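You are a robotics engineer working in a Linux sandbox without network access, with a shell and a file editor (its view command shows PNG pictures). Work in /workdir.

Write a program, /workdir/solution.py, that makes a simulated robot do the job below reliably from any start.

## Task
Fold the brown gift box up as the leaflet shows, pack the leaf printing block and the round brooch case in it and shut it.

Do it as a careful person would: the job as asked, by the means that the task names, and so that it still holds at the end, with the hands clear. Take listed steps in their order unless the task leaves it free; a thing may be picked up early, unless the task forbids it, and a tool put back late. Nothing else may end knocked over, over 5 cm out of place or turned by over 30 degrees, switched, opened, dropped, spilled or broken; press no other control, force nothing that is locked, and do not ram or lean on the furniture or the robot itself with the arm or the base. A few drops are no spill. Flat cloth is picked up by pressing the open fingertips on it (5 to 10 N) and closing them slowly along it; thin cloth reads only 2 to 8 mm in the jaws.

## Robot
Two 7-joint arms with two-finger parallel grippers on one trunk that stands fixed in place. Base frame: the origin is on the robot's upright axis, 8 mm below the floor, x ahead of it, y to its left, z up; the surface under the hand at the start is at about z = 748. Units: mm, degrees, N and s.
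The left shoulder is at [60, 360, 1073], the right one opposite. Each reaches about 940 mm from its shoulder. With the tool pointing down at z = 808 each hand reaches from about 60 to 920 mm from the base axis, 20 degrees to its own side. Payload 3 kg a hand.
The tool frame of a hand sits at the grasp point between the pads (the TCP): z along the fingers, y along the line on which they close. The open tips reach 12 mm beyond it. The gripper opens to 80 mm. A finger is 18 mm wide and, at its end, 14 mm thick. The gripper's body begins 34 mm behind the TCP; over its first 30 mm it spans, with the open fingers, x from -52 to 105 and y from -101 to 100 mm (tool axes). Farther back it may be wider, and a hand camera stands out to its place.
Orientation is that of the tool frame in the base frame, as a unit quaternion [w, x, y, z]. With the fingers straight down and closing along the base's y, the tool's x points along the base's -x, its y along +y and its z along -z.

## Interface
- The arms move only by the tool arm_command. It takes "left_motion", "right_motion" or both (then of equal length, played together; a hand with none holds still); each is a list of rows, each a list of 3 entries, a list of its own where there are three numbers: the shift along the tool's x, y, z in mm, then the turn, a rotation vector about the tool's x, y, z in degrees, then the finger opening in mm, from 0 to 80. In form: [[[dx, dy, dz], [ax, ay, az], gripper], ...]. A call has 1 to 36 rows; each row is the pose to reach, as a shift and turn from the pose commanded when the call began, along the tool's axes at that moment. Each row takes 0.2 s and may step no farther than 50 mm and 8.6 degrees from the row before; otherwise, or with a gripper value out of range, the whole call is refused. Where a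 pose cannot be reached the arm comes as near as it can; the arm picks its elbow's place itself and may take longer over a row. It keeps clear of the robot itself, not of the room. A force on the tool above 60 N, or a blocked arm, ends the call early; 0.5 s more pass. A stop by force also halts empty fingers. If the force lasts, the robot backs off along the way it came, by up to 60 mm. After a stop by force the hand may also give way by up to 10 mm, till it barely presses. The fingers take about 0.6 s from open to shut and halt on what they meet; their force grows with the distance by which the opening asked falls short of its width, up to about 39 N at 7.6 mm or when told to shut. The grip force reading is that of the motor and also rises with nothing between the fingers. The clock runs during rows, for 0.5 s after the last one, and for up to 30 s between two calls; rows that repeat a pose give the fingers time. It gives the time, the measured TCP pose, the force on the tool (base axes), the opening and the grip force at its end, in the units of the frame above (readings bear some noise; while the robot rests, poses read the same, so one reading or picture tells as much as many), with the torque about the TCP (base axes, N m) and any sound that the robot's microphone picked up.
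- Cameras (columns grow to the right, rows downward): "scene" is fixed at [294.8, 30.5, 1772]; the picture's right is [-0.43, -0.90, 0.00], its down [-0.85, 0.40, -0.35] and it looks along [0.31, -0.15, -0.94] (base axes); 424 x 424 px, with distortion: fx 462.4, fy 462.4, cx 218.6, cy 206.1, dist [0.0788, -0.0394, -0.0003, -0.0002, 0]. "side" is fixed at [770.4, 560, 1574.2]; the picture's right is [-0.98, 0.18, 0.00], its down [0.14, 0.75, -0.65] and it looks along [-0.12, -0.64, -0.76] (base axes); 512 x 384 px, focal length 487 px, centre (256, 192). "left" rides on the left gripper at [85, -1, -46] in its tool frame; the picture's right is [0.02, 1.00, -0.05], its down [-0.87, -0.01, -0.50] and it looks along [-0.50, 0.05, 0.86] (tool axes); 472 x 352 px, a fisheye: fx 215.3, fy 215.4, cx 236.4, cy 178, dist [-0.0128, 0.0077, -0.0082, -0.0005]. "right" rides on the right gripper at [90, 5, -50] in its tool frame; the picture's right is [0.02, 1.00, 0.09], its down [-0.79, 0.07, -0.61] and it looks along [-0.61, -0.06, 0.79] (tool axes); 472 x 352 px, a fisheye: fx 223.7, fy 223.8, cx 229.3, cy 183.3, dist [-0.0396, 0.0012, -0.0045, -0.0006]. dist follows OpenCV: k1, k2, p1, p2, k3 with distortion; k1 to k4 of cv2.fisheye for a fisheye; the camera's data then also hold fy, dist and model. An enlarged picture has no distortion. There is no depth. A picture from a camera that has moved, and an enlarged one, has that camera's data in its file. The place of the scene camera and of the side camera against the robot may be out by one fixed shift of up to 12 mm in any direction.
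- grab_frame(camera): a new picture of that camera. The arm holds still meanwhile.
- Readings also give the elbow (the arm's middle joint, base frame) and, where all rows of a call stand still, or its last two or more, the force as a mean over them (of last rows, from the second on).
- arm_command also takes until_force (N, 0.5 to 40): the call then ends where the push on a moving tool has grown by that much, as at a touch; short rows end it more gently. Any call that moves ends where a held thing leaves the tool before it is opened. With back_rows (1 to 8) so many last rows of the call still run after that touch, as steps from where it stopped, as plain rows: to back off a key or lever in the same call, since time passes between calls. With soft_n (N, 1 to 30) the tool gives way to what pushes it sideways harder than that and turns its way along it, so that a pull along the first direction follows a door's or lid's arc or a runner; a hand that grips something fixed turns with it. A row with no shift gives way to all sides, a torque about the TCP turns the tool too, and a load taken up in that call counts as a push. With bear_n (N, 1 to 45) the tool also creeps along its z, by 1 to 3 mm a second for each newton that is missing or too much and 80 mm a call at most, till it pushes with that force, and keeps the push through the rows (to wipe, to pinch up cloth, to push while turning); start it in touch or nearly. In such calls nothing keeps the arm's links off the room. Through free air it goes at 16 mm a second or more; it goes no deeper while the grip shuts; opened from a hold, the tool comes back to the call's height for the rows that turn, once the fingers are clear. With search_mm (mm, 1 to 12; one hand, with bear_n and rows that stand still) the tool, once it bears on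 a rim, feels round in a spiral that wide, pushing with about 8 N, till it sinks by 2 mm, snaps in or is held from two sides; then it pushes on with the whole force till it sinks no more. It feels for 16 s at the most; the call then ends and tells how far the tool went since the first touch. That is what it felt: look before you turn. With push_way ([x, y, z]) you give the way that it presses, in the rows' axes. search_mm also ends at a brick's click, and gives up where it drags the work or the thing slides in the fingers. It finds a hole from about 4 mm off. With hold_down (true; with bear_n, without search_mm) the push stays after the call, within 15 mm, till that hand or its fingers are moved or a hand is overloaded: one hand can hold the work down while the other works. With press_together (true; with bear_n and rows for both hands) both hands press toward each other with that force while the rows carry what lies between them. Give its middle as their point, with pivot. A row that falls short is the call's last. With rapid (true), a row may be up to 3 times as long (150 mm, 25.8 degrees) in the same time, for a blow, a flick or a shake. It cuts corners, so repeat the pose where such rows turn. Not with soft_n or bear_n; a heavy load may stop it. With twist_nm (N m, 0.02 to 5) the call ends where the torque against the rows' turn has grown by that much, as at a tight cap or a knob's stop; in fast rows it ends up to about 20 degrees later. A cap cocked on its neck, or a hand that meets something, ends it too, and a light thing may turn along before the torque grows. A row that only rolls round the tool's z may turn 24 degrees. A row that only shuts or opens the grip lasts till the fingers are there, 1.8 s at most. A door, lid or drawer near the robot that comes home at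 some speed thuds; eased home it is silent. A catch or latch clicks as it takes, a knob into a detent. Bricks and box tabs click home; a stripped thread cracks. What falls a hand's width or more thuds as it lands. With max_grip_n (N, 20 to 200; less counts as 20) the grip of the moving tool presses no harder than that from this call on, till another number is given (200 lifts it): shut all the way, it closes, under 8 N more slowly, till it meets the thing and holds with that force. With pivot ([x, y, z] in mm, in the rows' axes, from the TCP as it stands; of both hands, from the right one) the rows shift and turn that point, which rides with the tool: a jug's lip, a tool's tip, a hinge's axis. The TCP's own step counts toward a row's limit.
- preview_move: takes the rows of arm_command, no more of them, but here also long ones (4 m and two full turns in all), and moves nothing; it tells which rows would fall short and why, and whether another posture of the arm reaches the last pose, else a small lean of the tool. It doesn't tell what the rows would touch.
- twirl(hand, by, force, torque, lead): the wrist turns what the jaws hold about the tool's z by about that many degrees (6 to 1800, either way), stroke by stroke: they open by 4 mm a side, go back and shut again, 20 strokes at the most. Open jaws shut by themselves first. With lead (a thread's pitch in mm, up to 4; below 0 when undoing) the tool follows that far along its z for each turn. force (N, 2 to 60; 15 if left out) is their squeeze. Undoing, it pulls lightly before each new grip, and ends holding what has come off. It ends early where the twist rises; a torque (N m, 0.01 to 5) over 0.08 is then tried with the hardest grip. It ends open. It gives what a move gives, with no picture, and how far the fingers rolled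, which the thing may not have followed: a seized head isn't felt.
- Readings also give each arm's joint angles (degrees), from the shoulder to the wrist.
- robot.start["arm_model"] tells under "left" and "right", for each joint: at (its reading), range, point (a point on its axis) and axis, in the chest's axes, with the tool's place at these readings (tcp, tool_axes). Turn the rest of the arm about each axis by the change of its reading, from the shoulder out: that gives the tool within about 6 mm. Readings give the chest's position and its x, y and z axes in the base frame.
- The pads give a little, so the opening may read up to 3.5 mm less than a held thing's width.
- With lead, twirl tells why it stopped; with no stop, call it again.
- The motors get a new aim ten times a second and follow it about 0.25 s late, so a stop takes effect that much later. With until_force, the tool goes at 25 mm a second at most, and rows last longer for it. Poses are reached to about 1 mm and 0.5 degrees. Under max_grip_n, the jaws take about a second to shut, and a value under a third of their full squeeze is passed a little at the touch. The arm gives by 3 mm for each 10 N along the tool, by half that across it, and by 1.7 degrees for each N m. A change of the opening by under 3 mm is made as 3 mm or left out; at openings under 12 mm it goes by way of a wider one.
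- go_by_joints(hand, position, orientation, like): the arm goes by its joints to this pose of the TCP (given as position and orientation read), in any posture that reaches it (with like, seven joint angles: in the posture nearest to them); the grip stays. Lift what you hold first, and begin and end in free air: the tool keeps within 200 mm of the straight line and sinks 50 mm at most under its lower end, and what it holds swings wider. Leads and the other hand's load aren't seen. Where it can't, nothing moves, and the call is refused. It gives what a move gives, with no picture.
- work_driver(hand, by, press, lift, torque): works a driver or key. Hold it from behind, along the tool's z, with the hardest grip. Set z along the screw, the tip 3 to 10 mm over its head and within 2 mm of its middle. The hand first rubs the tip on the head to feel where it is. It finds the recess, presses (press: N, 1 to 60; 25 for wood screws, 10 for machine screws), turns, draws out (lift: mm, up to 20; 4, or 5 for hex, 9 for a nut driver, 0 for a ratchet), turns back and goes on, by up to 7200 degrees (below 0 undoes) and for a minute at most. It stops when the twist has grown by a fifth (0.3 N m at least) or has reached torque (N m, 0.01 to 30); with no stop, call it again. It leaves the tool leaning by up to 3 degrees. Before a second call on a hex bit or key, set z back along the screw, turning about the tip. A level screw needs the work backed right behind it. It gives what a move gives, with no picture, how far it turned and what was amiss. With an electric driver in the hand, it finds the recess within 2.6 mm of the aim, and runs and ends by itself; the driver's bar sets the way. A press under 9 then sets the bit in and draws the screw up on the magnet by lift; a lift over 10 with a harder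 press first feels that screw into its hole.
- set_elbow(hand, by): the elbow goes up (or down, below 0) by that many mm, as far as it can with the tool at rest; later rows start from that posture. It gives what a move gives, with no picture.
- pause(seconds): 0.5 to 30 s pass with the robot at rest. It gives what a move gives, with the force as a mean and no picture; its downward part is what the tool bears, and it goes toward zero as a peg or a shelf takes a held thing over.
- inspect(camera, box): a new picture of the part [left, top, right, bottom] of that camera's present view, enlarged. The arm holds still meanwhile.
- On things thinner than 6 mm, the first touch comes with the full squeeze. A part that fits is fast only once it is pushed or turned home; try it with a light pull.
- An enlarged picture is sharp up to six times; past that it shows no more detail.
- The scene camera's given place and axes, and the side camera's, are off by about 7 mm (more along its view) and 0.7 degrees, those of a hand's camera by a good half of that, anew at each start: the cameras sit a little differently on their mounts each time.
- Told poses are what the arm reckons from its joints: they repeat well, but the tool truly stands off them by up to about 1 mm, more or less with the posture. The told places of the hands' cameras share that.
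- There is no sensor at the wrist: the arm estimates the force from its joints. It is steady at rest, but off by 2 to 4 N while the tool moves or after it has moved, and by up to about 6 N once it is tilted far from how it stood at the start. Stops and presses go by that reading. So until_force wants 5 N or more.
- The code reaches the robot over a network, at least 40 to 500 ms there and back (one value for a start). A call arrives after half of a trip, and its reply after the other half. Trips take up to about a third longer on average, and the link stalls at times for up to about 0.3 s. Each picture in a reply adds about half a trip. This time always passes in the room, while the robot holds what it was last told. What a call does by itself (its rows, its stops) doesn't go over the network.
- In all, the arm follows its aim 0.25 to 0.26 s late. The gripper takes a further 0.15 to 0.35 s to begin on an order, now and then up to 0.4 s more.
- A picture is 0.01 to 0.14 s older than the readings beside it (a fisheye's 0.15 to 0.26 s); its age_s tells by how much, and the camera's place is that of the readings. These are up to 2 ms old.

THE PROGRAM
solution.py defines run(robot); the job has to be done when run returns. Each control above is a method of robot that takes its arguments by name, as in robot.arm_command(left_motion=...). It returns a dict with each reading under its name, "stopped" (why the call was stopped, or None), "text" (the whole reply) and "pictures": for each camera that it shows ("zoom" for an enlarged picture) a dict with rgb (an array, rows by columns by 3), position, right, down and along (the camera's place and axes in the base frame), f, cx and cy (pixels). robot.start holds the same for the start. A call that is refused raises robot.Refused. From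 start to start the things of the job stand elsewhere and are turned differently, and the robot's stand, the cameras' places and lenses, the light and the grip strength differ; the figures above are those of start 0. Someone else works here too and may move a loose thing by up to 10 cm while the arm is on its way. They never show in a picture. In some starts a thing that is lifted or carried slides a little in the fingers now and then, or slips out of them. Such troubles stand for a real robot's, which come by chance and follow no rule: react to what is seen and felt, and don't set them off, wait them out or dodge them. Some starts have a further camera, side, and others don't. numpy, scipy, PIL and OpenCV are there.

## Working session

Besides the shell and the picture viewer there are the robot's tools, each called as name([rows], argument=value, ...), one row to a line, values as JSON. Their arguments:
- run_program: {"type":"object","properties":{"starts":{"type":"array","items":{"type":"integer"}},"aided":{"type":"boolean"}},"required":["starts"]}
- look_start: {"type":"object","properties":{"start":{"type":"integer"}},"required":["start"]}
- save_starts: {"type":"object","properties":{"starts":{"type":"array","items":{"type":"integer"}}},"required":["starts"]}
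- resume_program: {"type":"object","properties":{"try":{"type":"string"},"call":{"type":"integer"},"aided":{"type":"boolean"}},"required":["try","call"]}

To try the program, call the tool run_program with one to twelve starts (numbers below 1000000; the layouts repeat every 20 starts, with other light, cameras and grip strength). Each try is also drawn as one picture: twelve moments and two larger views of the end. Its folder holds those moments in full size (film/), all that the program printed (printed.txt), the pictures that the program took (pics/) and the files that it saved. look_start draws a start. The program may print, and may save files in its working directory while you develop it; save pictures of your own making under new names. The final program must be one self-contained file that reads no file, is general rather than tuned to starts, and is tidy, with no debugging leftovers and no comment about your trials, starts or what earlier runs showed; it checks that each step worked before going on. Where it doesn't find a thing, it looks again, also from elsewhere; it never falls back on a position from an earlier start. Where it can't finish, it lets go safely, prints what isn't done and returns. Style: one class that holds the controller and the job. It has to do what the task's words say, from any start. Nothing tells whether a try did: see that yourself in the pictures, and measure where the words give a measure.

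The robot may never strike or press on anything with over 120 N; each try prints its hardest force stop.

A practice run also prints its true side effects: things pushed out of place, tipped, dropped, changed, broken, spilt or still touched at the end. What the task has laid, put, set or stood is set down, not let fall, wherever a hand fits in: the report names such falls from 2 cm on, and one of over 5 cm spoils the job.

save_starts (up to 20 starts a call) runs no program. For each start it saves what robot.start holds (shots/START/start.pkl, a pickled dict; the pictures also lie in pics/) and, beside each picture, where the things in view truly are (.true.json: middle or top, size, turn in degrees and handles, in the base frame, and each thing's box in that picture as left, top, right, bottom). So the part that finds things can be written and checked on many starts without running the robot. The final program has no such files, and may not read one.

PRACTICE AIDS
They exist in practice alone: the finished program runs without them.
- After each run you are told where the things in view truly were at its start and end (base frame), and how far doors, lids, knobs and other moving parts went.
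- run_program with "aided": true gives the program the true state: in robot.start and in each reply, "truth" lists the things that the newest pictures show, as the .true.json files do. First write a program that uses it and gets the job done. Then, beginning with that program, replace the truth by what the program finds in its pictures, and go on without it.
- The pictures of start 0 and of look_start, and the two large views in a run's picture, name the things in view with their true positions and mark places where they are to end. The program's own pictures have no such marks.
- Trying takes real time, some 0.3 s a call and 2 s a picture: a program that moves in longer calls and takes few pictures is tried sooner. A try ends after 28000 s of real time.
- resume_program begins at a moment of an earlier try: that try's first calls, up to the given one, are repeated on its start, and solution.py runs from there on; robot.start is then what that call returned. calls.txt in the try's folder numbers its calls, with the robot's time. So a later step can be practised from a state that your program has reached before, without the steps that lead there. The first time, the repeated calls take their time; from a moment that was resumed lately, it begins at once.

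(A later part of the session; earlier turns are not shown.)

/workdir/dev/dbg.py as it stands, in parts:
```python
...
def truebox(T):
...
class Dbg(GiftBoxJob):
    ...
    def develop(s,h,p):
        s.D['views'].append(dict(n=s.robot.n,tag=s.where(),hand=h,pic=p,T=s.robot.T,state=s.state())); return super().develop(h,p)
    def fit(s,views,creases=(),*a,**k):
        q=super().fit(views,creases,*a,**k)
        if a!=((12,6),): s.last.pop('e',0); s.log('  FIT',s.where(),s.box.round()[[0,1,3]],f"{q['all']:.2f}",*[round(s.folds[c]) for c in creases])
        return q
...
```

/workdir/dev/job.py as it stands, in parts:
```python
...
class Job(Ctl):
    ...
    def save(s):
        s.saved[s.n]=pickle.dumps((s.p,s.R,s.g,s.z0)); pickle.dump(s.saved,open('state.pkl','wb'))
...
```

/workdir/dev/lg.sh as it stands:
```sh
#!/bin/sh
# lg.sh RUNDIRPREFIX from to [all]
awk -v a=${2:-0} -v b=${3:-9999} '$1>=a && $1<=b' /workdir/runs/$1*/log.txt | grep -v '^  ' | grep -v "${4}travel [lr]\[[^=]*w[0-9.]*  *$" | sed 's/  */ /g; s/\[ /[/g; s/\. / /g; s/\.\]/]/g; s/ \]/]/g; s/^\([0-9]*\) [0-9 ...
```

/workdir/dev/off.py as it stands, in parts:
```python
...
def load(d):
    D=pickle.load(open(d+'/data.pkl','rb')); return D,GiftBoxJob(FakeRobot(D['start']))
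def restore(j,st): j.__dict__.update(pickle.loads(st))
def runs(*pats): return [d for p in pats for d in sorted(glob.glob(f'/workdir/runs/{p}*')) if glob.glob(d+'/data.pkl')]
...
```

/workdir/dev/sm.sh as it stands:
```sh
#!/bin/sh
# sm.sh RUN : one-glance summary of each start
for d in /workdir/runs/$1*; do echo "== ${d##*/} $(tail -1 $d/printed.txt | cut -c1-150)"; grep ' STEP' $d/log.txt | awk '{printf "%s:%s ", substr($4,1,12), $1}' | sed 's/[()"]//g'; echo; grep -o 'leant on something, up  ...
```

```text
truly, parts that move: brown gift box left lid wing turns from 90 (shut) to 0 (open) degrees: 0 at the start, 0 to 0 on the way, 0 at the end; brown gift box left back ear turns from 90 (shut) to 0 (open) degrees: 0 at the start, 0 to 0 on the way, 0 at the end; brown gift box lid turns from 90 (shut) to 0 (open) degrees: 0 at the start, 0 to 0 on the way, 0 at the end; brown gift box left front ear turns from 90 (shut) to 0 (open) degrees: -0 at the start, -0 to -0 on the way, 0 at the end; brown gift box back wall turns from 90 (shut) to 0 (open) degrees: -0 at the start, -0 to -0 on the way, -0 at the end; brown gift box left side turns from 90 (shut) to 0 (open) degrees: -0 at the start, -0 to -0 on the way, 0 at the end; brown gift box lid flap turns from 90 (shut) to 0 (open) degrees: 0 at the start, 0 to 0 on the way, 0 at the end; brown gift box inner wall turns from 90 (shut) to 0 (open) degrees: 0 at the start, 0 to 0 on the way, -0 at the end
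The left hand could not be drawn back: a pose stays out of reach
Stopped: the box is not to be seen as expected. Not done: making room for it, folding the sides, folding the ears, folding and locking the front wall, folding the back wall, folding the wings and the flap, packing the block and the case, shutting the lid.

start 125: the program ran to its end; ended at 1268 s after 466 calls; force stops 0; side effects: none; picture: runs/072_start125/film.png
truly, at the start (base frame, mm): brown gift box middle [494.0, -148.0, 742.0], turned 124.0 degrees; leaf printing block middle [610.0, 148.0, 760.0], turned 98.0 degrees; brown gift box inside top [493.0, -149.0, 744.0], turned 124.0 degrees; round brooch case middle [571.0, 251.0, 761.0], turned 47.0 degrees; gift box leaflet middle [814.0, -162.0, 873.0], turned -90.0 degrees; brown gift box left front ear middle [640.0, -173.0, 742.0], turned to -0.0 degrees (shut 90.0, open 0.0); brown gift box left side middle [550.0, -232.0, 742.0], turned to -0.0 degrees (shut 90.0, open 0.0); goods board middle [599.0, 183.0, 746.0], turned -148.0 degrees; brown gift box front wall middle [583.0, -89.0, 742.0], turned to -0.0 degrees (shut 90.0, open 0.0); brown gift box wall top middle [606.0, -74.0, 742.0], turned to -0.0 degrees (shut 90.0, open 0.0); brown gift box inner wall middle [629.0, -58.0, 742.0], turned to 0.0 degrees (shut 90.0, open 0.0); brown gift box left back ear middle [462.0, -291.0, 742.0], turned to 0.0 degrees (shut 90.0, open 0.0); brown gift box back wall middle [406.0, -207.0, 742.0], turned to -0.0 degrees (shut 90.0, open 0.0); brown gift box right front ear middle [528.0, -4.0, 742.0], turned to -0.0 degrees (shut 90.0, open 0.0); brown gift box right side middle [438.0, -64.0, 742.0], turned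 to -0.0 degrees (shut 90.0, open 0.0); brown gift box left lid wing middle [370.0, -340.0, 742.0], turned to 0.0 degrees (shut 90.0, open 0.0)
truly, at the end (base frame, mm): brown gift box middle [520.0, -101.0, 742.0], turned 180.0 degrees; leaf printing block middle [526.0, -80.0, 752.0], turned 179.0 degrees; brown gift box inside top [520.0, -102.0, 744.0], turned 180.0 degrees; round brooch case middle [506.0, -145.0, 752.0], turned 37.0 degrees; goods board middle [599.0, 183.0, 746.0], turned -148.0 degrees; brown gift box wall top middle [521.0, -22.0, 791.0], turned to 91.9 degrees (shut 90.0, open 0.0); brown gift box left front ear middle [568.0, -23.0, 767.0], turned to 89.6 degrees (shut 90.0, open 0.0); brown gift box front wall middle [521.0, -19.0, 767.0], turned to 89.4 degrees (shut 90.0, open 0.0); brown gift box lid flap middle [521.0, -31.0, 771.0], turned to 87.1 degrees (shut 90.0, open 0.0); brown gift box inner wall middle [521.0, -26.0, 767.0], turned to 87.3 degrees (shut 90.0, open 0.0); brown gift box left back ear middle [569.0, -180.0, 767.0], turned to 89.4 degrees (shut 90.0, open 0.0); brown gift box right front ear middle [473.0, -22.0, 767.0], turned to 89.6 degrees (shut 90.0, open 0.0); brown gift box back wall middle [520.0, -183.0, 767.0], turned to 87.4 degrees (shut 90.0, open 0.0); brown gift box right back ear middle [470.0, -179.0, 767.0], turned to 89.4 degrees (shut 90.0, open 0.0); brown gift box lid middle [520.0, -108.0, 791.0], turned to 92.5 degrees (shut 90.0, open 0.0); gift box leaflet middle [814.0, -162.0, 873.0], turned -90.0 degrees
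truly, parts that move: brown gift box left front ear turns from 90 (shut) to 0 (open) degrees: -0 at the start, -25.7 to 149.3 on the way, 89.6 at the end; brown gift box left side turns from 90 (shut) to 0 (open) degrees: -0 at the start, -0 to 147.1 on the way, 89.6 at the end; brown gift box front wall turns from 90 (shut) to 0 (open) degrees: -0 at the start, -1 to 90.6 on the way, 89.4 at the end; brown gift box wall top turns from 90 (shut) to 0 (open) degrees: -0 at the start, -0.3 to 96.9 on the way, 91.9 at the end; brown gift box inner wall turns from 90 (shut) to 0 (open) degrees: 0 at the start, -1.8 to 111 on the way, 87.3 at the end; brown gift box left back ear turns from 90 (shut) to 0 (open) degrees: 0 at the start, -26.1 to 149.1 on the way, 89.4 at the end; brown gift box back wall turns from 90 (shut) to 0 (open) degrees: -0 at the start, -0.8 to 90.5 on the way, 87.4 at the end; brown gift box right front ear turns from 90 (shut) to 0 (open) degrees: -0 at the start, -24.1 to 149.3 on the way, 89.6 at the end
The box is folded, packed and shut.

start 126: the program ran to its end; ended at 1125 s after 450 calls; force stops 0; side effects: none; picture: runs/072_start126/film.png
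truly, at the start (base frame, mm): brown gift box middle [711.0, -271.0, 732.0], turned 140.0 degrees; leaf printing block middle [716.0, 124.0, 750.0], turned 177.0 degrees; brown gift box inside top [710.0, -272.0, 733.0], turned 140.0 degrees; round brooch case middle [665.0, 235.0, 751.0], turned -112.0 degrees; brown gift box right back ear middle [565.0, -287.0, 732.0], turned to 0.0 degrees (shut 90.0, open 0.0); brown gift box right side middle [633.0, -206.0, 732.0], turned to -0.0 degrees (shut 90.0, open 0.0); brown gift box right lid wing middle [506.0, -373.0, 732.0], turned to 0.0 degrees (shut 90.0, open 0.0); brown gift box back wall middle [642.0, -352.0, 732.0], turned to -0.0 degrees (shut 90.0, open 0.0); brown gift box lid middle [577.0, -429.0, 732.0], turned to 0.0 degrees (shut 90.0, open 0.0); goods board middle [694.0, 171.0, 736.0], turned -145.0 degrees; brown gift box right front ear middle [703.0, -124.0, 732.0], turned to -0.0 degrees (shut 90.0, open 0.0); brown gift box left back ear middle [720.0, -417.0, 732.0], turned to 0.0 degrees (shut 90.0, open 0.0); brown gift box left lid wing middle [645.0, -490.0, 732.0], turned to 0.0 degrees (shut 90.0, open 0.0); brown gift box lid flap middle [515.0, -503.0, 732.0], turned to 0.0 degrees (shut 90.0, open 0.0); brown gift box left side middle [788.0, -336.0, 732.0], turned to -0.0 degrees (shut 90.0, open 0.0); brown gift box front wall middle [779.0, -190.0, 732.0], turned to -0.0 degrees (shut 90.0, open 0.0)
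truly, at the end (base frame, mm): brown gift box middle [581.0, -101.0, 732.0], turned -166.0 degrees; leaf printing block middle [583.0, -83.0, 741.0], turned -164.0 degrees; brown gift box inside top [582.0, -103.0, 733.0], turned -166.0 degrees; round brooch case middle [579.0, -148.0, 742.0], turned -121.0 degrees; goods board middle [694.0, 171.0, 736.0], turned -145.0 degrees; brown gift box wall top middle [562.0, -25.0, 781.0], turned to 90.7 degrees (shut 90.0, open 0.0); brown gift box left front ear middle [608.0, -14.0, 756.0], turned to 89.6 degrees (shut 90.0, open 0.0); brown gift box front wall middle [561.0, -22.0, 756.0], turned to 89.4 degrees (shut 90.0, open 0.0); brown gift box back wall middle [601.0, -181.0, 756.0], turned to 87.4 degrees (shut 90.0, open 0.0); brown gift box lid flap middle [564.0, -33.0, 762.0], turned to 87.4 degrees (shut 90.0, open 0.0); brown gift box left back ear middle [648.0, -165.0, 756.0], turned to 89.4 degrees (shut 90.0, open 0.0); brown gift box inner wall middle [563.0, -29.0, 756.0], turned to 88.5 degrees (shut 90.0, open 0.0); brown gift box right front ear middle [516.0, -37.0, 756.0], turned to 89.6 degrees (shut 90.0, open 0.0); brown gift box right back ear middle [553.0, -189.0, 756.0], turned to 89.4 degrees (shut 90.0, open 0.0); brown gift box lid middle [583.0, -108.0, 781.0], turned to 92.2 degrees (shut 90.0, open 0.0); brown gift box left lid wing middle [652.0, -87.0, 762.0], turned to 90.5 degrees (shut 90.0, open 0.0)
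truly, parts that move: brown gift box right back ear turns from 90 (shut) to 0 (open) degrees: 0 at the start, -26.6 to 149.8 on the way, 89.4 at the end; brown gift box right side turns from 90 (shut) to 0 (open) degrees: -0 at the start, -0 to 147.3 on the way, 89.6 at the end; brown gift box right lid wing turns from 90 (shut) to 0 (open) degrees: 0 at the start, 0 to 152.1 on the way, 90.8 at the end; brown gift box back wall turns from 90 (shut) to 0 (open) degrees: -0 at the start, -0.7 to 90.5 on the way, 87.4 at the end; brown gift box lid turns from 90 (shut) to 0 (open) degrees: 0 at the start, -1 to 92.2 on the way, 92.2 at the end; brown gift box right front ear turns from 90 (shut) to 0 (open) degrees: -0 at the start, -26.2 to 149 on the way, 89.6 at the end; brown gift box left back ear turns from 90 (shut) to 0 (open) degrees: 0 at the start, -23.5 to 150.1 on the way, 89.4 at the end; brown gift box left lid wing turns from 90 (shut) to 0 (open) degrees: 0 at the start, 0 to 151.6 on the way, 90.5 at the end
The box is folded, packed and shut.

start 127: the program ran to its end; ended at 1120 s after 459 calls; force stops 0; side effects: none; picture: runs/072_start127/film.png
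truly, at the start (base frame, mm): brown gift box middle [420.0, -101.0, 745.0], turned -144.0 degrees; leaf printing block middle [483.0, 124.0, 765.0], turned -161.0 degrees; brown gift box inside top [421.0, -103.0, 747.0], turned -144.0 degrees; round brooch case middle [558.0, 225.0, 764.0], turned 123.0 degrees; brown gift box left lid wing middle [617.0, -219.0, 745.0], turned to 0.0 degrees (shut 90.0, open 0.0); brown gift box left back ear middle [564.0, -128.0, 745.0], turned to 0.0 degrees (shut 90.0, open 0.0); gift box leaflet middle [850.0, -107.0, 876.0], turned -78.0 degrees; brown gift box lid middle [541.0, -270.0, 745.0], turned to 0.0 degrees (shut 90.0, open 0.0); brown gift box back wall middle [482.0, -188.0, 745.0], turned to -0.0 degrees (shut 90.0, open 0.0); brown gift box left side middle [502.0, -42.0, 745.0], turned to -0.0 degrees (shut 90.0, open 0.0); brown gift box lid flap middle [597.0, -348.0, 745.0], turned to 0.0 degrees (shut 90.0, open 0.0); brown gift box right lid wing middle [469.0, -325.0, 745.0], turned to 0.0 degrees (shut 90.0, open 0.0); goods board middle [528.0, 159.0, 750.0], turned 139.0 degrees; brown gift box right back ear middle [400.0, -246.0, 745.0], turned to 0.0 degrees (shut 90.0, open 0.0); brown gift box left front ear middle [440.0, 45.0, 745.0], turned to -0.0 degrees (shut 90.0, open 0.0); brown gift box right side middle [338.0, -160.0, 745.0], turned to -0.0 degrees (shut 90.0, open 0.0)
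truly, at the end (base frame, mm): brown gift box middle [530.0, -133.0, 745.0], turned -176.0 degrees; leaf printing block middle [534.0, -114.0, 756.0], turned -176.0 degrees; brown gift box inside top [530.0, -135.0, 747.0], turned -176.0 degrees; round brooch case middle [520.0, -177.0, 755.0], turned 112.0 degrees; goods board middle [528.0, 159.0, 750.0], turned 139.0 degrees; brown gift box wall top middle [524.0, -54.0, 794.0], turned to 90.5 degrees (shut 90.0, open 0.0); brown gift box left front ear middle [572.0, -52.0, 770.0], turned to 89.6 degrees (shut 90.0, open 0.0); brown gift box front wall middle [524.0, -51.0, 770.0], turned to 89.4 degrees (shut 90.0, open 0.0); brown gift box lid flap middle [525.0, -63.0, 775.0], turned to 87.2 degrees (shut 90.0, open 0.0); brown gift box back wall middle [535.0, -215.0, 770.0], turned to 87.4 degrees (shut 90.0, open 0.0); brown gift box inner wall middle [525.0, -58.0, 770.0], turned to 88.7 degrees (shut 90.0, open 0.0); brown gift box left back ear middle [584.0, -208.0, 770.0], turned to 89.4 degrees (shut 90.0, open 0.0); brown gift box right front ear middle [477.0, -58.0, 770.0], turned to 89.6 degrees (shut 90.0, open 0.0); brown gift box right back ear middle [486.0, -214.0, 770.0], turned to 89.4 degrees (shut 90.0, open 0.0); brown gift box lid middle [530.0, -140.0, 794.0], turned to 92.4 degrees (shut 90.0, open 0.0); brown gift box left lid wing middle [602.0, -132.0, 775.0], turned to 89.8 degrees (shut 90.0, open 0.0)
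truly, parts that move: brown gift box left lid wing turns from 90 (shut) to 0 (open) degrees: 0 at the start, 0 to 151.1 on the way, 89.8 at the end; brown gift box left back ear turns from 90 (shut) to 0 (open) degrees: 0 at the start, -25.5 to 150.9 on the way, 89.4 at the end; brown gift box lid turns from 90 (shut) to 0 (open) degrees: 0 at the start, -0.8 to 92.4 on the way, 92.4 at the end; brown gift box back wall turns from 90 (shut) to 0 (open) degrees: -0 at the start, -0.3 to 90.5 on the way, 87.4 at the end; brown gift box left side turns from 90 (shut) to 0 (open) degrees: -0 at the start, -0 to 146.8 on the way, 89.3 at the end; brown gift box lid flap turns from 90 (shut) to 0 (open) degrees: 0 at the start, -2.2 to 111.8 on the way, 87.2 at the end; brown gift box right lid wing turns from 90 (shut) to 0 (open) degrees: 0 at the start, 0 to 152.7 on the way, 90.7 at the end; brown gift box right back ear turns from 90 (shut) to 0 (open) degrees: 0 at the start, -22.6 to 150.4 on the way, 89.4 at the end
The box is folded, packed and shut.

start 129: the program ran to its end; ended at 1094 s after 445 calls; force stops 0; side effects: none; picture: runs/072_start129/film.png
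truly, at the start (base frame, mm): brown gift box middle [523.0, -12.0, 748.0], turned -166.0 degrees; leaf printing block middle [556.0, 278.0, 766.0], turned 173.0 degrees; brown gift box inside top [523.0, -13.0, 749.0], turned -166.0 degrees; round brooch case middle [474.0, 274.0, 766.0], turned 157.0 degrees; brown gift box back wall middle [549.0, -115.0, 748.0], turned to -0.0 degrees (shut 90.0, open 0.0); brown gift box left back ear middle [646.0, -90.0, 748.0], turned to 0.0 degrees (shut 90.0, open 0.0); brown gift box left side middle [621.0, 13.0, 748.0], turned to -0.0 degrees (shut 90.0, open 0.0); brown gift box lid middle [573.0, -213.0, 748.0], turned to 0.0 degrees (shut 90.0, open 0.0); brown gift box right back ear middle [450.0, -139.0, 748.0], turned to 0.0 degrees (shut 90.0, open 0.0); brown gift box left lid wing middle [662.0, -194.0, 748.0], turned to 0.0 degrees (shut 90.0, open 0.0); brown gift box right side middle [424.0, -36.0, 748.0], turned to -0.0 degrees (shut 90.0, open 0.0); gift box leaflet middle [824.0, -57.0, 879.0], turned -87.0 degrees; brown gift box right lid wing middle [486.0, -238.0, 748.0], turned to 0.0 degrees (shut 90.0, open 0.0); brown gift box front wall middle [497.0, 91.0, 748.0], turned to -0.0 degrees (shut 90.0, open 0.0); brown gift box left front ear middle [594.0, 117.0, 748.0], turned to -0.0 degrees (shut 90.0, open 0.0); brown gift box lid flap middle [597.0, -306.0, 748.0], turned to 0.0 degrees (shut 90.0, open 0.0)
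truly, at the end (base frame, mm): brown gift box middle [510.0, -8.0, 748.0], turned 180.0 degrees; leaf printing block middle [514.0, 10.0, 758.0], turned 178.0 degrees; brown gift box inside top [510.0, -9.0, 749.0], turned 180.0 degrees; round brooch case middle [497.0, -51.0, 757.0], turned 146.0 degrees; goods board middle [533.0, 282.0, 752.0], turned -101.0 degrees; brown gift box wall top middle [510.0, 71.0, 797.0], turned to 90.6 degrees (shut 90.0, open 0.0); brown gift box left back ear middle [558.0, -86.0, 772.0], turned to 89.4 degrees (shut 90.0, open 0.0); brown gift box left front ear middle [557.0, 71.0, 773.0], turned to 89.6 degrees (shut 90.0, open 0.0); brown gift box front wall middle [510.0, 74.0, 772.0], turned to 89.4 degrees (shut 90.0, open 0.0); brown gift box back wall middle [509.0, -90.0, 772.0], turned to 87.4 degrees (shut 90.0, open 0.0); brown gift box lid flap middle [510.0, 63.0, 778.0], turned to 87.4 degrees (shut 90.0, open 0.0); brown gift box inner wall middle [510.0, 67.0, 773.0], turned to 88.5 degrees (shut 90.0, open 0.0); brown gift box right front ear middle [463.0, 71.0, 773.0], turned to 89.6 degrees (shut 90.0, open 0.0); brown gift box right back ear middle [460.0, -86.0, 772.0], turned to 89.4 degrees (shut 90.0, open 0.0); brown gift box lid middle [510.0, -15.0, 797.0], turned to 92.2 degrees (shut 90.0, open 0.0); brown gift box left lid wing middle [581.0, -12.0, 778.0], turned to 91.0 degrees (shut 90.0, open 0.0)
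truly, parts that move: brown gift box back wall turns from 90 (shut) to 0 (open) degrees: -0 at the start, -1.4 to 90.5 on the way, 87.4 at the end; brown gift box left back ear turns from 90 (shut) to 0 (open) degrees: 0 at the start, -20.3 to 151.5 on the way, 89.4 at the end; brown gift box left side turns from 90 (shut) to 0 (open) degrees: -0 at the start, -0 to 145 on the way, 89.6 at the end; brown gift box lid turns from 90 (shut) to 0 (open) degrees: 0 at the start, -1.3 to 92.2 on the way, 92.2 at the end; brown gift box right back ear turns from 90 (shut) to 0 (open) degrees: 0 at the start, -24.5 to 148.8 on the way, 89.4 at the end; brown gift box left lid wing turns from 90 (shut) to 0 (open) degrees: 0 at the start, 0 to 152.4 on the way, 91 at the end; brown gift box right side turns from 90 (shut) to 0 (open) degrees: -0 at the start, -0 to 146.5 on the way, 89.6 at the end; brown gift box right lid wing turns from 90 (shut) to 0 (open) degrees: 0 at the start, 0 to 155.8 on the way, 92.5 at the end
The box is folded, packed and shut.

start 130: the program ran to its end; ended at 1117 s after 434 calls; force stops 0; side effects: none; picture: runs/072_start130/film.png
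truly, at the start (base frame, mm): brown gift box middle [642.0, -195.0, 736.0], turned -175.0 degrees; leaf printing block middle [568.0, 182.0, 755.0], turned -94.0 degrees; brown gift box inside top [642.0, -197.0, 737.0], turned -175.0 degrees; round brooch case middle [700.0, 154.0, 755.0], turned 1.0 degrees; goods board middle [636.0, 168.0, 740.0], turned 84.0 degrees; brown gift box right back ear middle [551.0, -309.0, 736.0], turned to 0.0 degrees (shut 90.0, open 0.0); brown gift box right lid wing middle [571.0, -413.0, 736.0], turned to 0.0 degrees (shut 90.0, open 0.0); brown gift box back wall middle [652.0, -301.0, 736.0], turned to -0.0 degrees (shut 90.0, open 0.0); brown gift box right side middle [541.0, -204.0, 736.0], turned to -0.0 degrees (shut 90.0, open 0.0); brown gift box lid middle [661.0, -401.0, 736.0], turned to 0.0 degrees (shut 90.0, open 0.0); brown gift box lid flap middle [670.0, -497.0, 736.0], turned to 0.0 degrees (shut 90.0, open 0.0); brown gift box inner wall middle [627.0, -34.0, 736.0], turned to 0.0 degrees (shut 90.0, open 0.0); brown gift box left back ear middle [752.0, -291.0, 736.0], turned to 0.0 degrees (shut 90.0, open 0.0); brown gift box left lid wing middle [752.0, -396.0, 736.0], turned to 0.0 degrees (shut 90.0, open 0.0); brown gift box right front ear middle [532.0, -97.0, 736.0], turned to -0.0 degrees (shut 90.0, open 0.0); brown gift box wall top middle [630.0, -61.0, 736.0], turned to -0.0 degrees (shut 90.0, open 0.0)
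truly, at the end (base frame, mm): brown gift box middle [597.0, -84.0, 736.0], turned 178.0 degrees; leaf printing block middle [602.0, -65.0, 747.0], turned -2.0 degrees; brown gift box inside top [597.0, -86.0, 737.0], turned 178.0 degrees; round brooch case middle [580.0, -127.0, 747.0], turned -12.0 degrees; goods board middle [636.0, 168.0, 740.0], turned 84.0 degrees; brown gift box wall top middle [600.0, -6.0, 785.0], turned to 90.0 degrees (shut 90.0, open 0.0); brown gift box front wall middle [600.0, -3.0, 761.0], turned to 89.4 degrees (shut 90.0, open 0.0); brown gift box left front ear middle [647.0, -8.0, 761.0], turned to 89.6 degrees (shut 90.0, open 0.0); brown gift box back wall middle [594.0, -167.0, 761.0], turned to 87.4 degrees (shut 90.0, open 0.0); brown gift box left back ear middle [643.0, -165.0, 761.0], turned to 89.4 degrees (shut 90.0, open 0.0); brown gift box lid flap middle [600.0, -14.0, 766.0], turned to 87.3 degrees (shut 90.0, open 0.0); brown gift box inner wall middle [600.0, -10.0, 761.0], turned to 89.1 degrees (shut 90.0, open 0.0); brown gift box right back ear middle [545.0, -161.0, 761.0], turned to 89.4 degrees (shut 90.0, open 0.0); brown gift box lid middle [597.0, -92.0, 785.0], turned to 92.3 degrees (shut 90.0, open 0.0); brown gift box left lid wing middle [668.0, -91.0, 766.0], turned to 93.0 degrees (shut 90.0, open 0.0); brown gift box left side middle [674.0, -87.0, 761.0], turned to 89.4 degrees (shut 90.0, open 0.0)
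truly, parts that move: brown gift box right back ear turns from 90 (shut) to 0 (open) degrees: 0 at the start, -26.2 to 150.3 on the way, 89.4 at the end; brown gift box right lid wing turns from 90 (shut) to 0 (open) degrees: 0 at the start, 0 to 151.1 on the way, 90.1 at the end; brown gift box back wall turns from 90 (shut) to 0 (open) degrees: -0 at the start, -0.5 to 90.5 on the way, 87.4 at the end; brown gift box right side turns from 90 (shut) to 0 (open) degrees: -0 at the start, -0 to 147 on the way, 89.3 at the end; brown gift box lid turns from 90 (shut) to 0 (open) degrees: 0 at the start, -0.7 to 92.3 on the way, 92.3 at the end; brown gift box lid flap turns from 90 (shut) to 0 (open) degrees: 0 at the start, -2.2 to 112.1 on the way, 87.3 at the end; brown gift box inner wall turns from 90 (shut) to 0 (open) degrees: 0 at the start, -5.5 to 106 on the way, 89.1 at the end; brown gift box left back ear turns from 90 (shut) to 0 (open) degrees: 0 at the start, -26.9 to 151 on the way, 89.4 at the end
The box is folded, packed and shut.

start 131: the program ran to its end; ended at 1172 s after 467 calls; force stops 0; side effects: none; picture: runs/072_start131/film.png
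truly, at the start (base frame, mm): brown gift box middle [377.0, -214.0, 747.0], turned -176.0 degrees; leaf printing block middle [413.0, 115.0, 766.0], turned 89.0 degrees; brown gift box inside top [377.0, -216.0, 748.0], turned -176.0 degrees; round brooch case middle [336.0, 96.0, 765.0], turned 123.0 degrees; goods board middle [388.0, 121.0, 751.0], turned -88.0 degrees; brown gift box left lid wing middle [482.0, -418.0, 747.0], turned to 0.0 degrees (shut 90.0, open 0.0); brown gift box left back ear middle [485.0, -313.0, 747.0], turned to 0.0 degrees (shut 90.0, open 0.0); brown gift box lid middle [391.0, -421.0, 747.0], turned to 0.0 degrees (shut 90.0, open 0.0); brown gift box back wall middle [384.0, -320.0, 747.0], turned to -0.0 degrees (shut 90.0, open 0.0); brown gift box inner wall middle [366.0, -53.0, 747.0], turned to 0.0 degrees (shut 90.0, open 0.0); brown gift box left front ear middle [470.0, -100.0, 747.0], turned to -0.0 degrees (shut 90.0, open 0.0); brown gift box wall top middle [368.0, -80.0, 747.0], turned to -0.0 degrees (shut 90.0, open 0.0); brown gift box lid flap middle [398.0, -517.0, 747.0], turned to 0.0 degrees (shut 90.0, open 0.0); brown gift box front wall middle [370.0, -108.0, 747.0], turned to -0.0 degrees (shut 90.0, open 0.0); brown gift box left side middle [478.0, -207.0, 747.0], turned to -0.0 degrees (shut 90.0, open 0.0); brown gift box right lid wing middle [301.0, -430.0, 747.0], turned to 0.0 degrees (shut 90.0, open 0.0)
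truly, at the end (base frame, mm): brown gift box middle [482.0, -175.0, 747.0], turned -176.0 degrees; leaf printing block middle [483.0, -156.0, 757.0], turned -177.0 degrees; brown gift box inside top [482.0, -177.0, 748.0], turned -176.0 degrees; round brooch case middle [471.0, -218.0, 756.0], turned 114.0 degrees; goods board middle [388.0, 121.0, 751.0], turned -88.0 degrees; brown gift box wall top middle [477.0, -97.0, 796.0], turned to 90.8 degrees (shut 90.0, open 0.0); brown gift box left front ear middle [525.0, -94.0, 771.0], turned to 89.6 degrees (shut 90.0, open 0.0); brown gift box front wall middle [477.0, -93.0, 771.0], turned to 89.4 degrees (shut 90.0, open 0.0); brown gift box lid flap middle [478.0, -105.0, 777.0], turned to 87.3 degrees (shut 90.0, open 0.0); brown gift box inner wall middle [478.0, -100.0, 771.0], turned to 88.4 degrees (shut 90.0, open 0.0); brown gift box left back ear middle [536.0, -250.0, 771.0], turned to 89.4 degrees (shut 90.0, open 0.0); brown gift box right front ear middle [430.0, -100.0, 771.0], turned to 89.6 degrees (shut 90.0, open 0.0); brown gift box back wall middle [487.0, -258.0, 771.0], turned to 87.4 degrees (shut 90.0, open 0.0); brown gift box right back ear middle [438.0, -256.0, 771.0], turned to 89.4 degrees (shut 90.0, open 0.0); brown gift box lid middle [483.0, -182.0, 796.0], turned to 92.3 degrees (shut 90.0, open 0.0); brown gift box left lid wing middle [554.0, -175.0, 777.0], turned to 92.0 degrees (shut 90.0, open 0.0)
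truly, parts that move: brown gift box left lid wing turns from 90 (shut) to 0 (open) degrees: 0 at the start, 0 to 154.1 on the way, 92 at the end; brown gift box left back ear turns from 90 (shut) to 0 (open) degrees: 0 at the start, -27.2 to 148.9 on the way, 89.4 at the end; brown gift box lid turns from 90 (shut) to 0 (open) degrees: 0 at the start, 0 to 92.3 on the way, 92.3 at the end; brown gift box back wall turns from 90 (shut) to 0 (open) degrees: -0 at the start, -0.5 to 90.5 on the way, 87.4 at the end; brown gift box inner wall turns from 90 (shut) to 0 (open) degrees: 0 at the start, -3.2 to 109.3 on the way, 88.4 at the end; brown gift box left front ear turns from 90 (shut) to 0 (open) degrees: -0 at the start, -26.8 to 148.8 on the way, 89.6 at the end; brown gift box wall top turns from 90 (shut) to 0 (open) degrees: -0 at the start, -0.3 to 97.6 on the way, 90.8 at the end; brown gift box lid flap turns from 90 (shut) to 0 (open) degrees: 0 at the start, -2.8 to 112.8 on the way, 87.3 at the end
The box is folded, packed and shut.
```

```bash
cd /workdir; dev/sm.sh 072
```

```text
== 072_start1002 The box is folded, packed and shut.
survey:0 feel_table:10 push_blank:13 calibrate_ca:50 fold_sides:70 fold_back_ea:123 fold_front_e:138 fold_front:167 tuck_front:193 lock_front:207 carry_tray:217 raise_back:232 fold_wings:274 fold_flap:311 stand_lid:326 pack_goods:334 shut_lid:434 
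 2 held thing; lifts 6
== 072_start117 The box is folded, packed and shut.
survey:0 feel_table:10 push_blank:13 calibrate_ca:48 fold_sides:68 fold_back_ea:136 fold_front_e:151 fold_front:181 tuck_front:207 lock_front:221 carry_tray:231 raise_back:246 fold_wings:288 fold_flap:325 stand_lid:340 pack_goods:348 shut_lid:422 
 1 held thing; lifts 6
== 072_start120 The box is folded, packed and shut.
survey:0 feel_table:10 push_blank:13 calibrate_ca:52 fold_sides:73 fold_back_ea:127 fold_front_e:142 fold_front:172 tuck_front:198 lock_front:212 carry_tray:222 raise_back:237 fold_wings:281 fold_flap:318 stand_lid:334 pack_goods:342 shut_lid:416 
 1 held thing; lifts 6
== 072_start121 The box is folded, packed and shut.
survey:0 feel_table:10 push_blank:13 calibrate_ca:40 fold_sides:60 fold_back_ea:114 fold_front_e:129 fold_front:159 tuck_front:185 lock_front:199 carry_tray:209 raise_back:224 fold_wings:266 fold_flap:304 stand_lid:320 pack_goods:328 shut_lid:428 
 1 GAP2x; 1 held thing; lifts 6
== 072_start122 The box is folded, packed and shut.
survey:0 feel_table:10 push_blank:13 calibrate_ca:45 fold_sides:65 fold_back_ea:118 fold_front_e:133 fold_front:163 tuck_front:189 lock_front:203 carry_tray:213 raise_back:228 fold_wings:270 fold_flap:308 stand_lid:323 pack_goods:331 shut_lid:405 
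 lifts 6
== 072_start123 Stopped: the box is not to be seen as expected. Not done: making room for it, folding the sides, folding the ears, folding and locking the front wall,
survey:0 feel_table:10 push_blank:13 
 12 out of reach; lifts 0
== 072_start125 The box is folded, packed and shut.
survey:0 feel_table:10 push_blank:13 calibrate_ca:54 fold_sides:74 fold_back_ea:128 fold_front_e:144 fold_front:174 tuck_front:200 lock_front:214 carry_tray:244 raise_back:259 fold_wings:301 fold_flap:340 stand_lid:355 pack_goods:363 shut_lid:437 
 3 held thing; lifts 6
== 072_start126 The box is folded, packed and shut.
survey:0 feel_table:10 push_blank:13 calibrate_ca:45 fold_sides:65 fold_back_ea:126 fold_front_e:141 fold_front:171 tuck_front:197 lock_front:211 carry_tray:221 raise_back:237 fold_wings:281 fold_flap:320 stand_lid:336 pack_goods:345 shut_lid:422 
 1 GAP1x; 1 held thing; lifts 6
== 072_start127 The box is folded, packed and shut.
survey:0 feel_table:10 push_blank:13 calibrate_ca:55 fold_sides:76 fold_back_ea:130 fold_front_e:145 fold_front:175 tuck_front:201 lock_front:215 carry_tray:234 raise_back:248 fold_wings:293 fold_flap:332 stand_lid:348 pack_goods:356 shut_lid:431 
 1 held thing; lifts 6
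== 072_start129 The box is folded, packed and shut.
survey:0 feel_table:10 push_blank:13 calibrate_ca:31 fold_sides:51 fold_back_ea:125 fold_front_e:140 fold_front:169 tuck_front:195 lock_front:209 carry_tray:219 raise_back:234 fold_wings:275 fold_flap:319 stand_lid:334 pack_goods:342 shut_lid:416 
 1 held thing; lifts 10
== 072_start130 The box is folded, packed and shut.
survey:0 feel_table:10 push_blank:13 calibrate_ca:24 fold_sides:44 fold_back_ea:105 fold_front_e:120 fold_front:150 tuck_front:176 lock_front:193 carry_tray:203 raise_back:219 fold_wings:262 fold_flap:307 stand_lid:323 pack_goods:331 shut_lid:405 
 1 GAP2x; 1 held thing; lifts 6
== 072_start131 The box is folded, packed and shut.
survey:0 feel_table:10 push_blank:13 calibrate_ca:72 fold_sides:92 fold_back_ea:146 fold_front_e:162 fold_front:191 tuck_front:217 lock_front:231 carry_tray:241 raise_back:257 fold_wings:301 fold_flap:340 stand_lid:356 pack_goods:364 shut_lid:439 
 2 LIM4; 1 held thing; lifts 6
```

```bash
cd /workdir && cp -r dev/src dev/src_072; C=200 dev/lg.sh 072_start123 0 27 x; ls runs/072_start123/pics; grep -h 'passed its limit' runs/072_start122/log.txt | cut -c1-260
```

```text
0 STEP survey err[-390.4 198.9 9 -4.4]
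1 travel_both l[482.9 198 402.4] F[0 -1 2] w80 r[479.5 -259.6 403.6] F[1 1 1] w80 
6 travel_both l[722.5 198 402.6] F[-1 0 2] w80 r[719.7 -259.8 404.3] F[1 0 0] w80 
10 FIT [386 -206 4] 0.98 err[-4.3 -6.7 -10.7 0.4]
10 STEP feel_table 
11 travel r[0 0 29.4] F[0 1 1] w80 
12 touch r[0.4 -0.2 13.2] F[0 1 0] w80 
13 feel_table r[0.5 -0.2 2.8] F[-1 -3 12] w80 err[-4.5 -6.7 -0.5 0.1]
13 STEP push_blank 
14 travel r[-1.4 -153.2 277.1] F[0 2 -1] w80 
16 FIT [393 -214 4] 0.50 err[2.8 -14.7 -0.7 -0]
16 FIT [392 -202 5] 0.38 err[1.9 -3.4 -0.7 0.1]
17 travel r[-1.7 -162.2 344] F[0 1 0] w80 
18 take_posture r[-0.5 -161.7 344.1] F[0 2 1] w80 
20 FIT [393 -201 5] 0.44 err[2.6 -2.2 -0.7 0.1]
20 FIT [400 -201 4] 0.45 err[9.5 -2.2 -0.8 -0.4]
21 travel r[-0.4 -172 412.9] F[1 0 0] w80 
23 FIT [399 -201 4] 0.53 err[9.4 -2 -0.8 -0.5]
23 FIT [399 -201 4] 0.53 err[9.5 -2 -0.8 -0.5]
23 Traceback (most recent call last):
24 grip r[0.1 -172.2 412.9] F[1 0 0] w80 
25 let_go r[0 -150.6 540.9] F[1 0 0] w80 
26 grip l[350.3 375.4 412.3] F[1 1 2] w80 
27 let_go l[352.9 375 449.8] F[-1 -2 1] w80 sw-179 left OOR: row 4 (row 4: the arm is stretched; short by 3 mm and 0 degrees) 
000_left.json
000_left.png
000_right.json
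000_right.png
000_scene.json
000_scene.png
000_side.json
000_side.png
003_left.json
003_left.png
006_right.json
006_right.png
009_left.json
009_left.png
012_right.json
012_right.png
020_right.json
020_right.png
025_right.json
025_right.png
029_right.json
029_right.png
198 505s tuck_front/pinch_wall l[ 0.8 80.1 19.2] F[-0. -1. -2.] w9.2 WEAK6 stopped in row 5 (right hand): the force on the tool passed its limit at 69 N (the readings are from after the stop); the commanded pose is now the measured one Ls=89 Rs=89 Rfe=90 wt=75
```

```bash
cd /workdir && python3 - <<'E'
from PIL import Image
import glob
fs=sorted(f for f in glob.glob('runs/072_start123/pics/*.png') if '000_' not in f)
W=Image.new('RGB',(472*4,352*2))
for i,f in enumerate(fs): W.paste(Image.open(f),(i%4*472,i//4*352))
W.save('v/a123.png')
E
cat dev/off.py | head -40
```

```text
import pickle,glob,time,warnings,sys,numpy as np,cv2
exec(''.join(open(f).read() for f in sorted(glob.glob('/workdir/dev/src/*.py'))))
exec(open('/workdir/dev/dbg.py').read())
np.set_printoptions(precision=2,suppress=True,linewidth=200)
class FakeRobot:
    def __init__(s,start): s.start=start
def load(d):
    D=pickle.load(open(d+'/data.pkl','rb')); return D,GiftBoxJob(FakeRobot(D['start']))
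def restore(j,st): j.__dict__.update(pickle.loads(st))
def runs(*pats): return [d for p in pats for d in sorted(glob.glob(f'/workdir/runs/{p}*')) if glob.glob(d+'/data.pkl')]
def tile(ims,n,name='/workdir/v/m.png'):
    ims=list(ims)+[ims[0]*0]*(-len(ims)%n); cv2.imwrite(name,np.vstack([np.hstack(ims[i:i+n]) for i in range(0,len(ims),n)]))
```

View /workdir/v/a123.png

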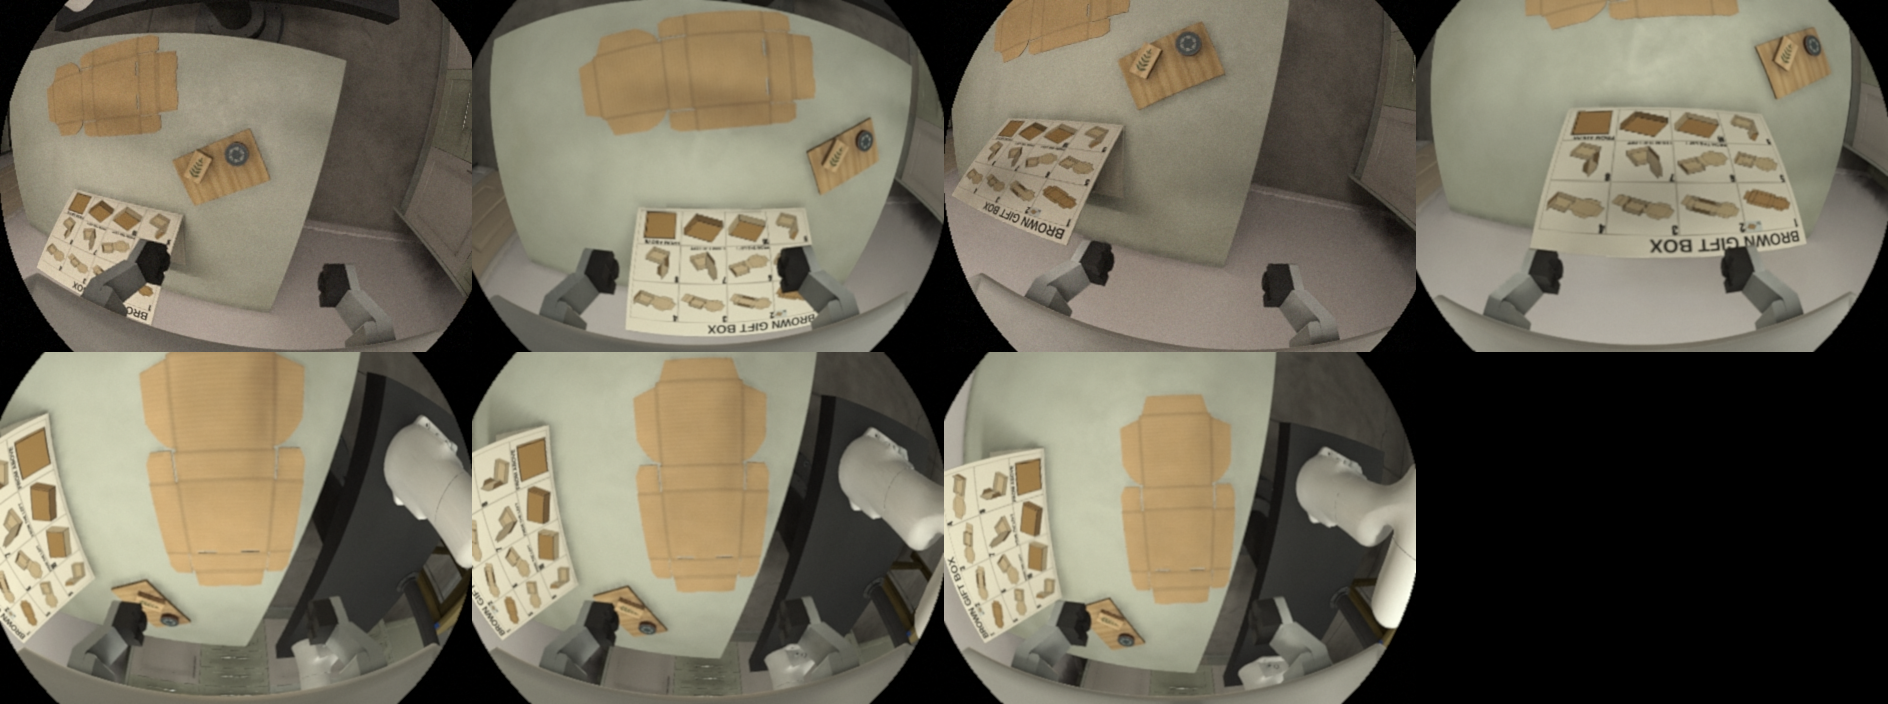

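```bash
cd /workdir && cat > dev/t30.py <<'E'
exec(open('/workdir/dev/off.py').read())
np.set_printoptions(precision=1)
for d in runs(*sys.argv[1:]):
    D,j=load(d); V=D['views']
    sv=[v for v in V if v['tag'].startswith('survey')]; pv=[v for v in V if v['tag'].startswith('push_blank')]
    if not pv: continue
    views=[]
    for v in sv: restore(j,v['state']); views.append(j.develop(v['hand'],v['pic']))
    restore(j,pv[0]['state']); m0=j.mount_error['right'].copy(); w=j.develop('right',pv[0]['pic'])
    def loc(w,**k):
        j.fit([w],(),(12,6)); return j.fit([w],(),(12,6,4),**k)['all']
    b0=j.box.copy(); q0=loc(w); e0=j.box-truebox(pv[0]['T'])
    j.box=b0.copy(); qs=j.fit(views,reaches=(16,8,4),calibrate=True)['all']; m1=j.mount_error['right'].copy(); b1=j.box.copy()
    q1=loc(w); e1=j.box-truebox(pv[0]['T'])
    j.box=b1; q2=j.fit(views+[w],reaches=(16,8,4),calibrate=True)['all']; m2=j.mount_error['right'].copy(); e2=j.box-truebox(pv[0]['T'])
    mf=pickle.loads(V[-1]['state'])['mount_error']['right']
    print(d[-8:],f'{q0:.2f}',e0[:2],f'| {qs:.2f} {q1:.2f}',e1[:2],f'| {q2:.2f}',e2[:2],m0[2].round(1),m1[2].round(1),m2,mf)
E
python3 dev/t30.py 072 068
```

```text
tart1002 0.46 [4.6 1.9] | 0.99 0.99 [2.8 1.4] | 0.99 [-0.4 -0. ] 4.5 -0.8 [ 2.  -2.  -1.3 -0.3  0.4 -0.2] [ 3.3 -2.6  0.1 -0.3  0.1  0.3]
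start117 0.63 [7.8 2.5] | 0.99 0.99 [5.6 3.5] | 0.99 [-1.4 -0.1] 2.3 -3.5 [ 2.2  1.8 -2.5  0.1  0.   0.4] [ 0.6 -1.1 -1.5 -0.1  0.1  0.4]
start120 0.97 [ 0.7 -2.4] | 0.96 0.93 [ 1. -2.] | 0.95 [-0.6  0.3] -0.4 -1.3 [-1.5  1.2 -0.9 -0.   0.1 -0.1] [-0.6 -0.2 -0.5 -0.1 -0.2 -0.1]
start121 0.98 [2.9 1. ] | 0.99 0.99 [3.4 0.6] | 0.99 [-0.5 -0.9] -0.6 -3.0 [ 1.1 -1.9 -3.5  0.2  0.   0.5] [ 1.2 -4.5 -2.  -0.  -0.1  0.5]
start122 0.98 [3.4 4.2] | 0.99 0.99 [3.2 4.3] | 0.99 [-0.2  0.5] -1.0 -4.3 [ 3.9 -2.1 -5.4 -0.1  0.1  0.2] [ 5.  -4.2 -5.1 -0.3 -0.2  0.4]
start123 0.50 [  2.8 -14.7] | 0.98 0.99 [ 6.5 -3.1] | 0.98 [-0.6 -0.1] -0.8 -9.8 [ 5.2  2.1 -9.6 -0.3  0.5  0.1] [ 0.1 -2.1 -0.8  0.   0.3  0.1]
start125 0.62 [-1.4 -0.9] | 0.97 0.95 [4.4 1. ] | 0.97 [0.  1.6] -1.1 -6.8 [ 0.7  1.4 -8.4  0.2 -0.2  0.4] [ 2.  -1.1 -8.5  0.  -0.5  0.3]
start126 0.53 [-0.2  1.7] | 0.97 0.99 [2.5 1.4] | 0.98 [-0.6  0.3] -3.5 -9.9 [  0.3   0.6 -10.8  -0.1  -0.2  -0.3] [-3.2 -0.4 -9.6 -0.2  0.3 -0.4]
start127 0.92 [8.7 2.4] | 0.95 0.91 [8.9 2.4] | 0.94 [0.8 0.6] -0.2 -0.8 [8.  0.4 0.6 0.1 0.1 0.1] [ 7.6 -2.2  0.8 -0.1  0.2 -0.5]
start129 1.00 [2.8 1. ] | 0.99 0.99 [2.8 1.2] | 0.99 [-0.4  0.6] 2.7 1.2 [ 0.1  2.1  1.5 -0.4  0.3 -0.6] [ 2.1  0.4  2.3 -0.5 -0.2  0.2]
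start130 0.99 [1.4 2.9] | 0.93 1.00 [1.5 2.9] | 0.94 [-0.8  2. ] -0.9 -0.6 [-2.4 -1.  -0.3 -0.  -0.  -0.1] [-2.5 -2.4 -0.5 -0.2 -0.2  0.5]
start131 0.44 [-4.8  4.5] | 0.99 0.99 [-1.1  2.4] | 0.99 [-0.5 -0.9] 1.5 -7.1 [-3.5  0.  -8.4 -0.  -0.  -0.2] [-4.  -2.2 -6.7 -0.2  0.  -0.3]
tart1002 0.44 [5.1 1.9] | 0.99 1.00 [3.2 1.1] | 0.99 [0.2 0.7] 4.5 -1.0 [ 1.9 -1.3 -1.1 -0.3  0.4 -0.2] [ 3.2 -2.6 -0.4 -0.3  0.1  0.3]
tart1004 0.99 [ 2.9 -2. ] | 0.96 1.00 [ 2.7 -2.4] | 0.96 [-0.3 -0.5] 0.6 1.7 [ 2.9 -3.   2.5 -0.2  0.1  0.1] [ 4.2 -4.2  3.4 -0.4 -0.1  0.2]
tart1008 0.99 [-0.2  1.6] | 0.99 0.99 [0.2 3.2] | 0.99 [-0.9  0.4] 0.4 -3.8 [-1.1  0.  -4.4 -0.1  0.1  0.2] [-1.7 -1.6 -3.7 -0.2 -0.1  0.6]
start117 0.60 [8.  2.3] | 0.99 0.99 [5.7 3.4] | 0.99 [-0.4 -1.5] 2.4 -3.4 [ 2.6  0.6 -3.5  0.1 -0.   0.4] [ 0.8 -0.9 -1.4 -0.   0.1  0.4]
_start24 0.80 [ 5.5 -1.1] | 0.96 0.99 [4.7 0.4] | 0.97 [-0.6 -0.8] 0.9 -4.0 [ 5.7  4.6 -3.7 -0.4  0.3 -0.1] [ 6.3  3.8 -2.3 -0.5 -0.   0.6]
_start35 0.94 [ 2.8 -0.9] | 0.94 0.86 [ 3.2 -0.9] | 0.92 [ 0.3 -1.3] 3.5 1.8 [-0.   1.6  3.  -0.5  0.2  0. ] [ 1.   0.2  3.8 -0.6  0.1 -0. ]
```

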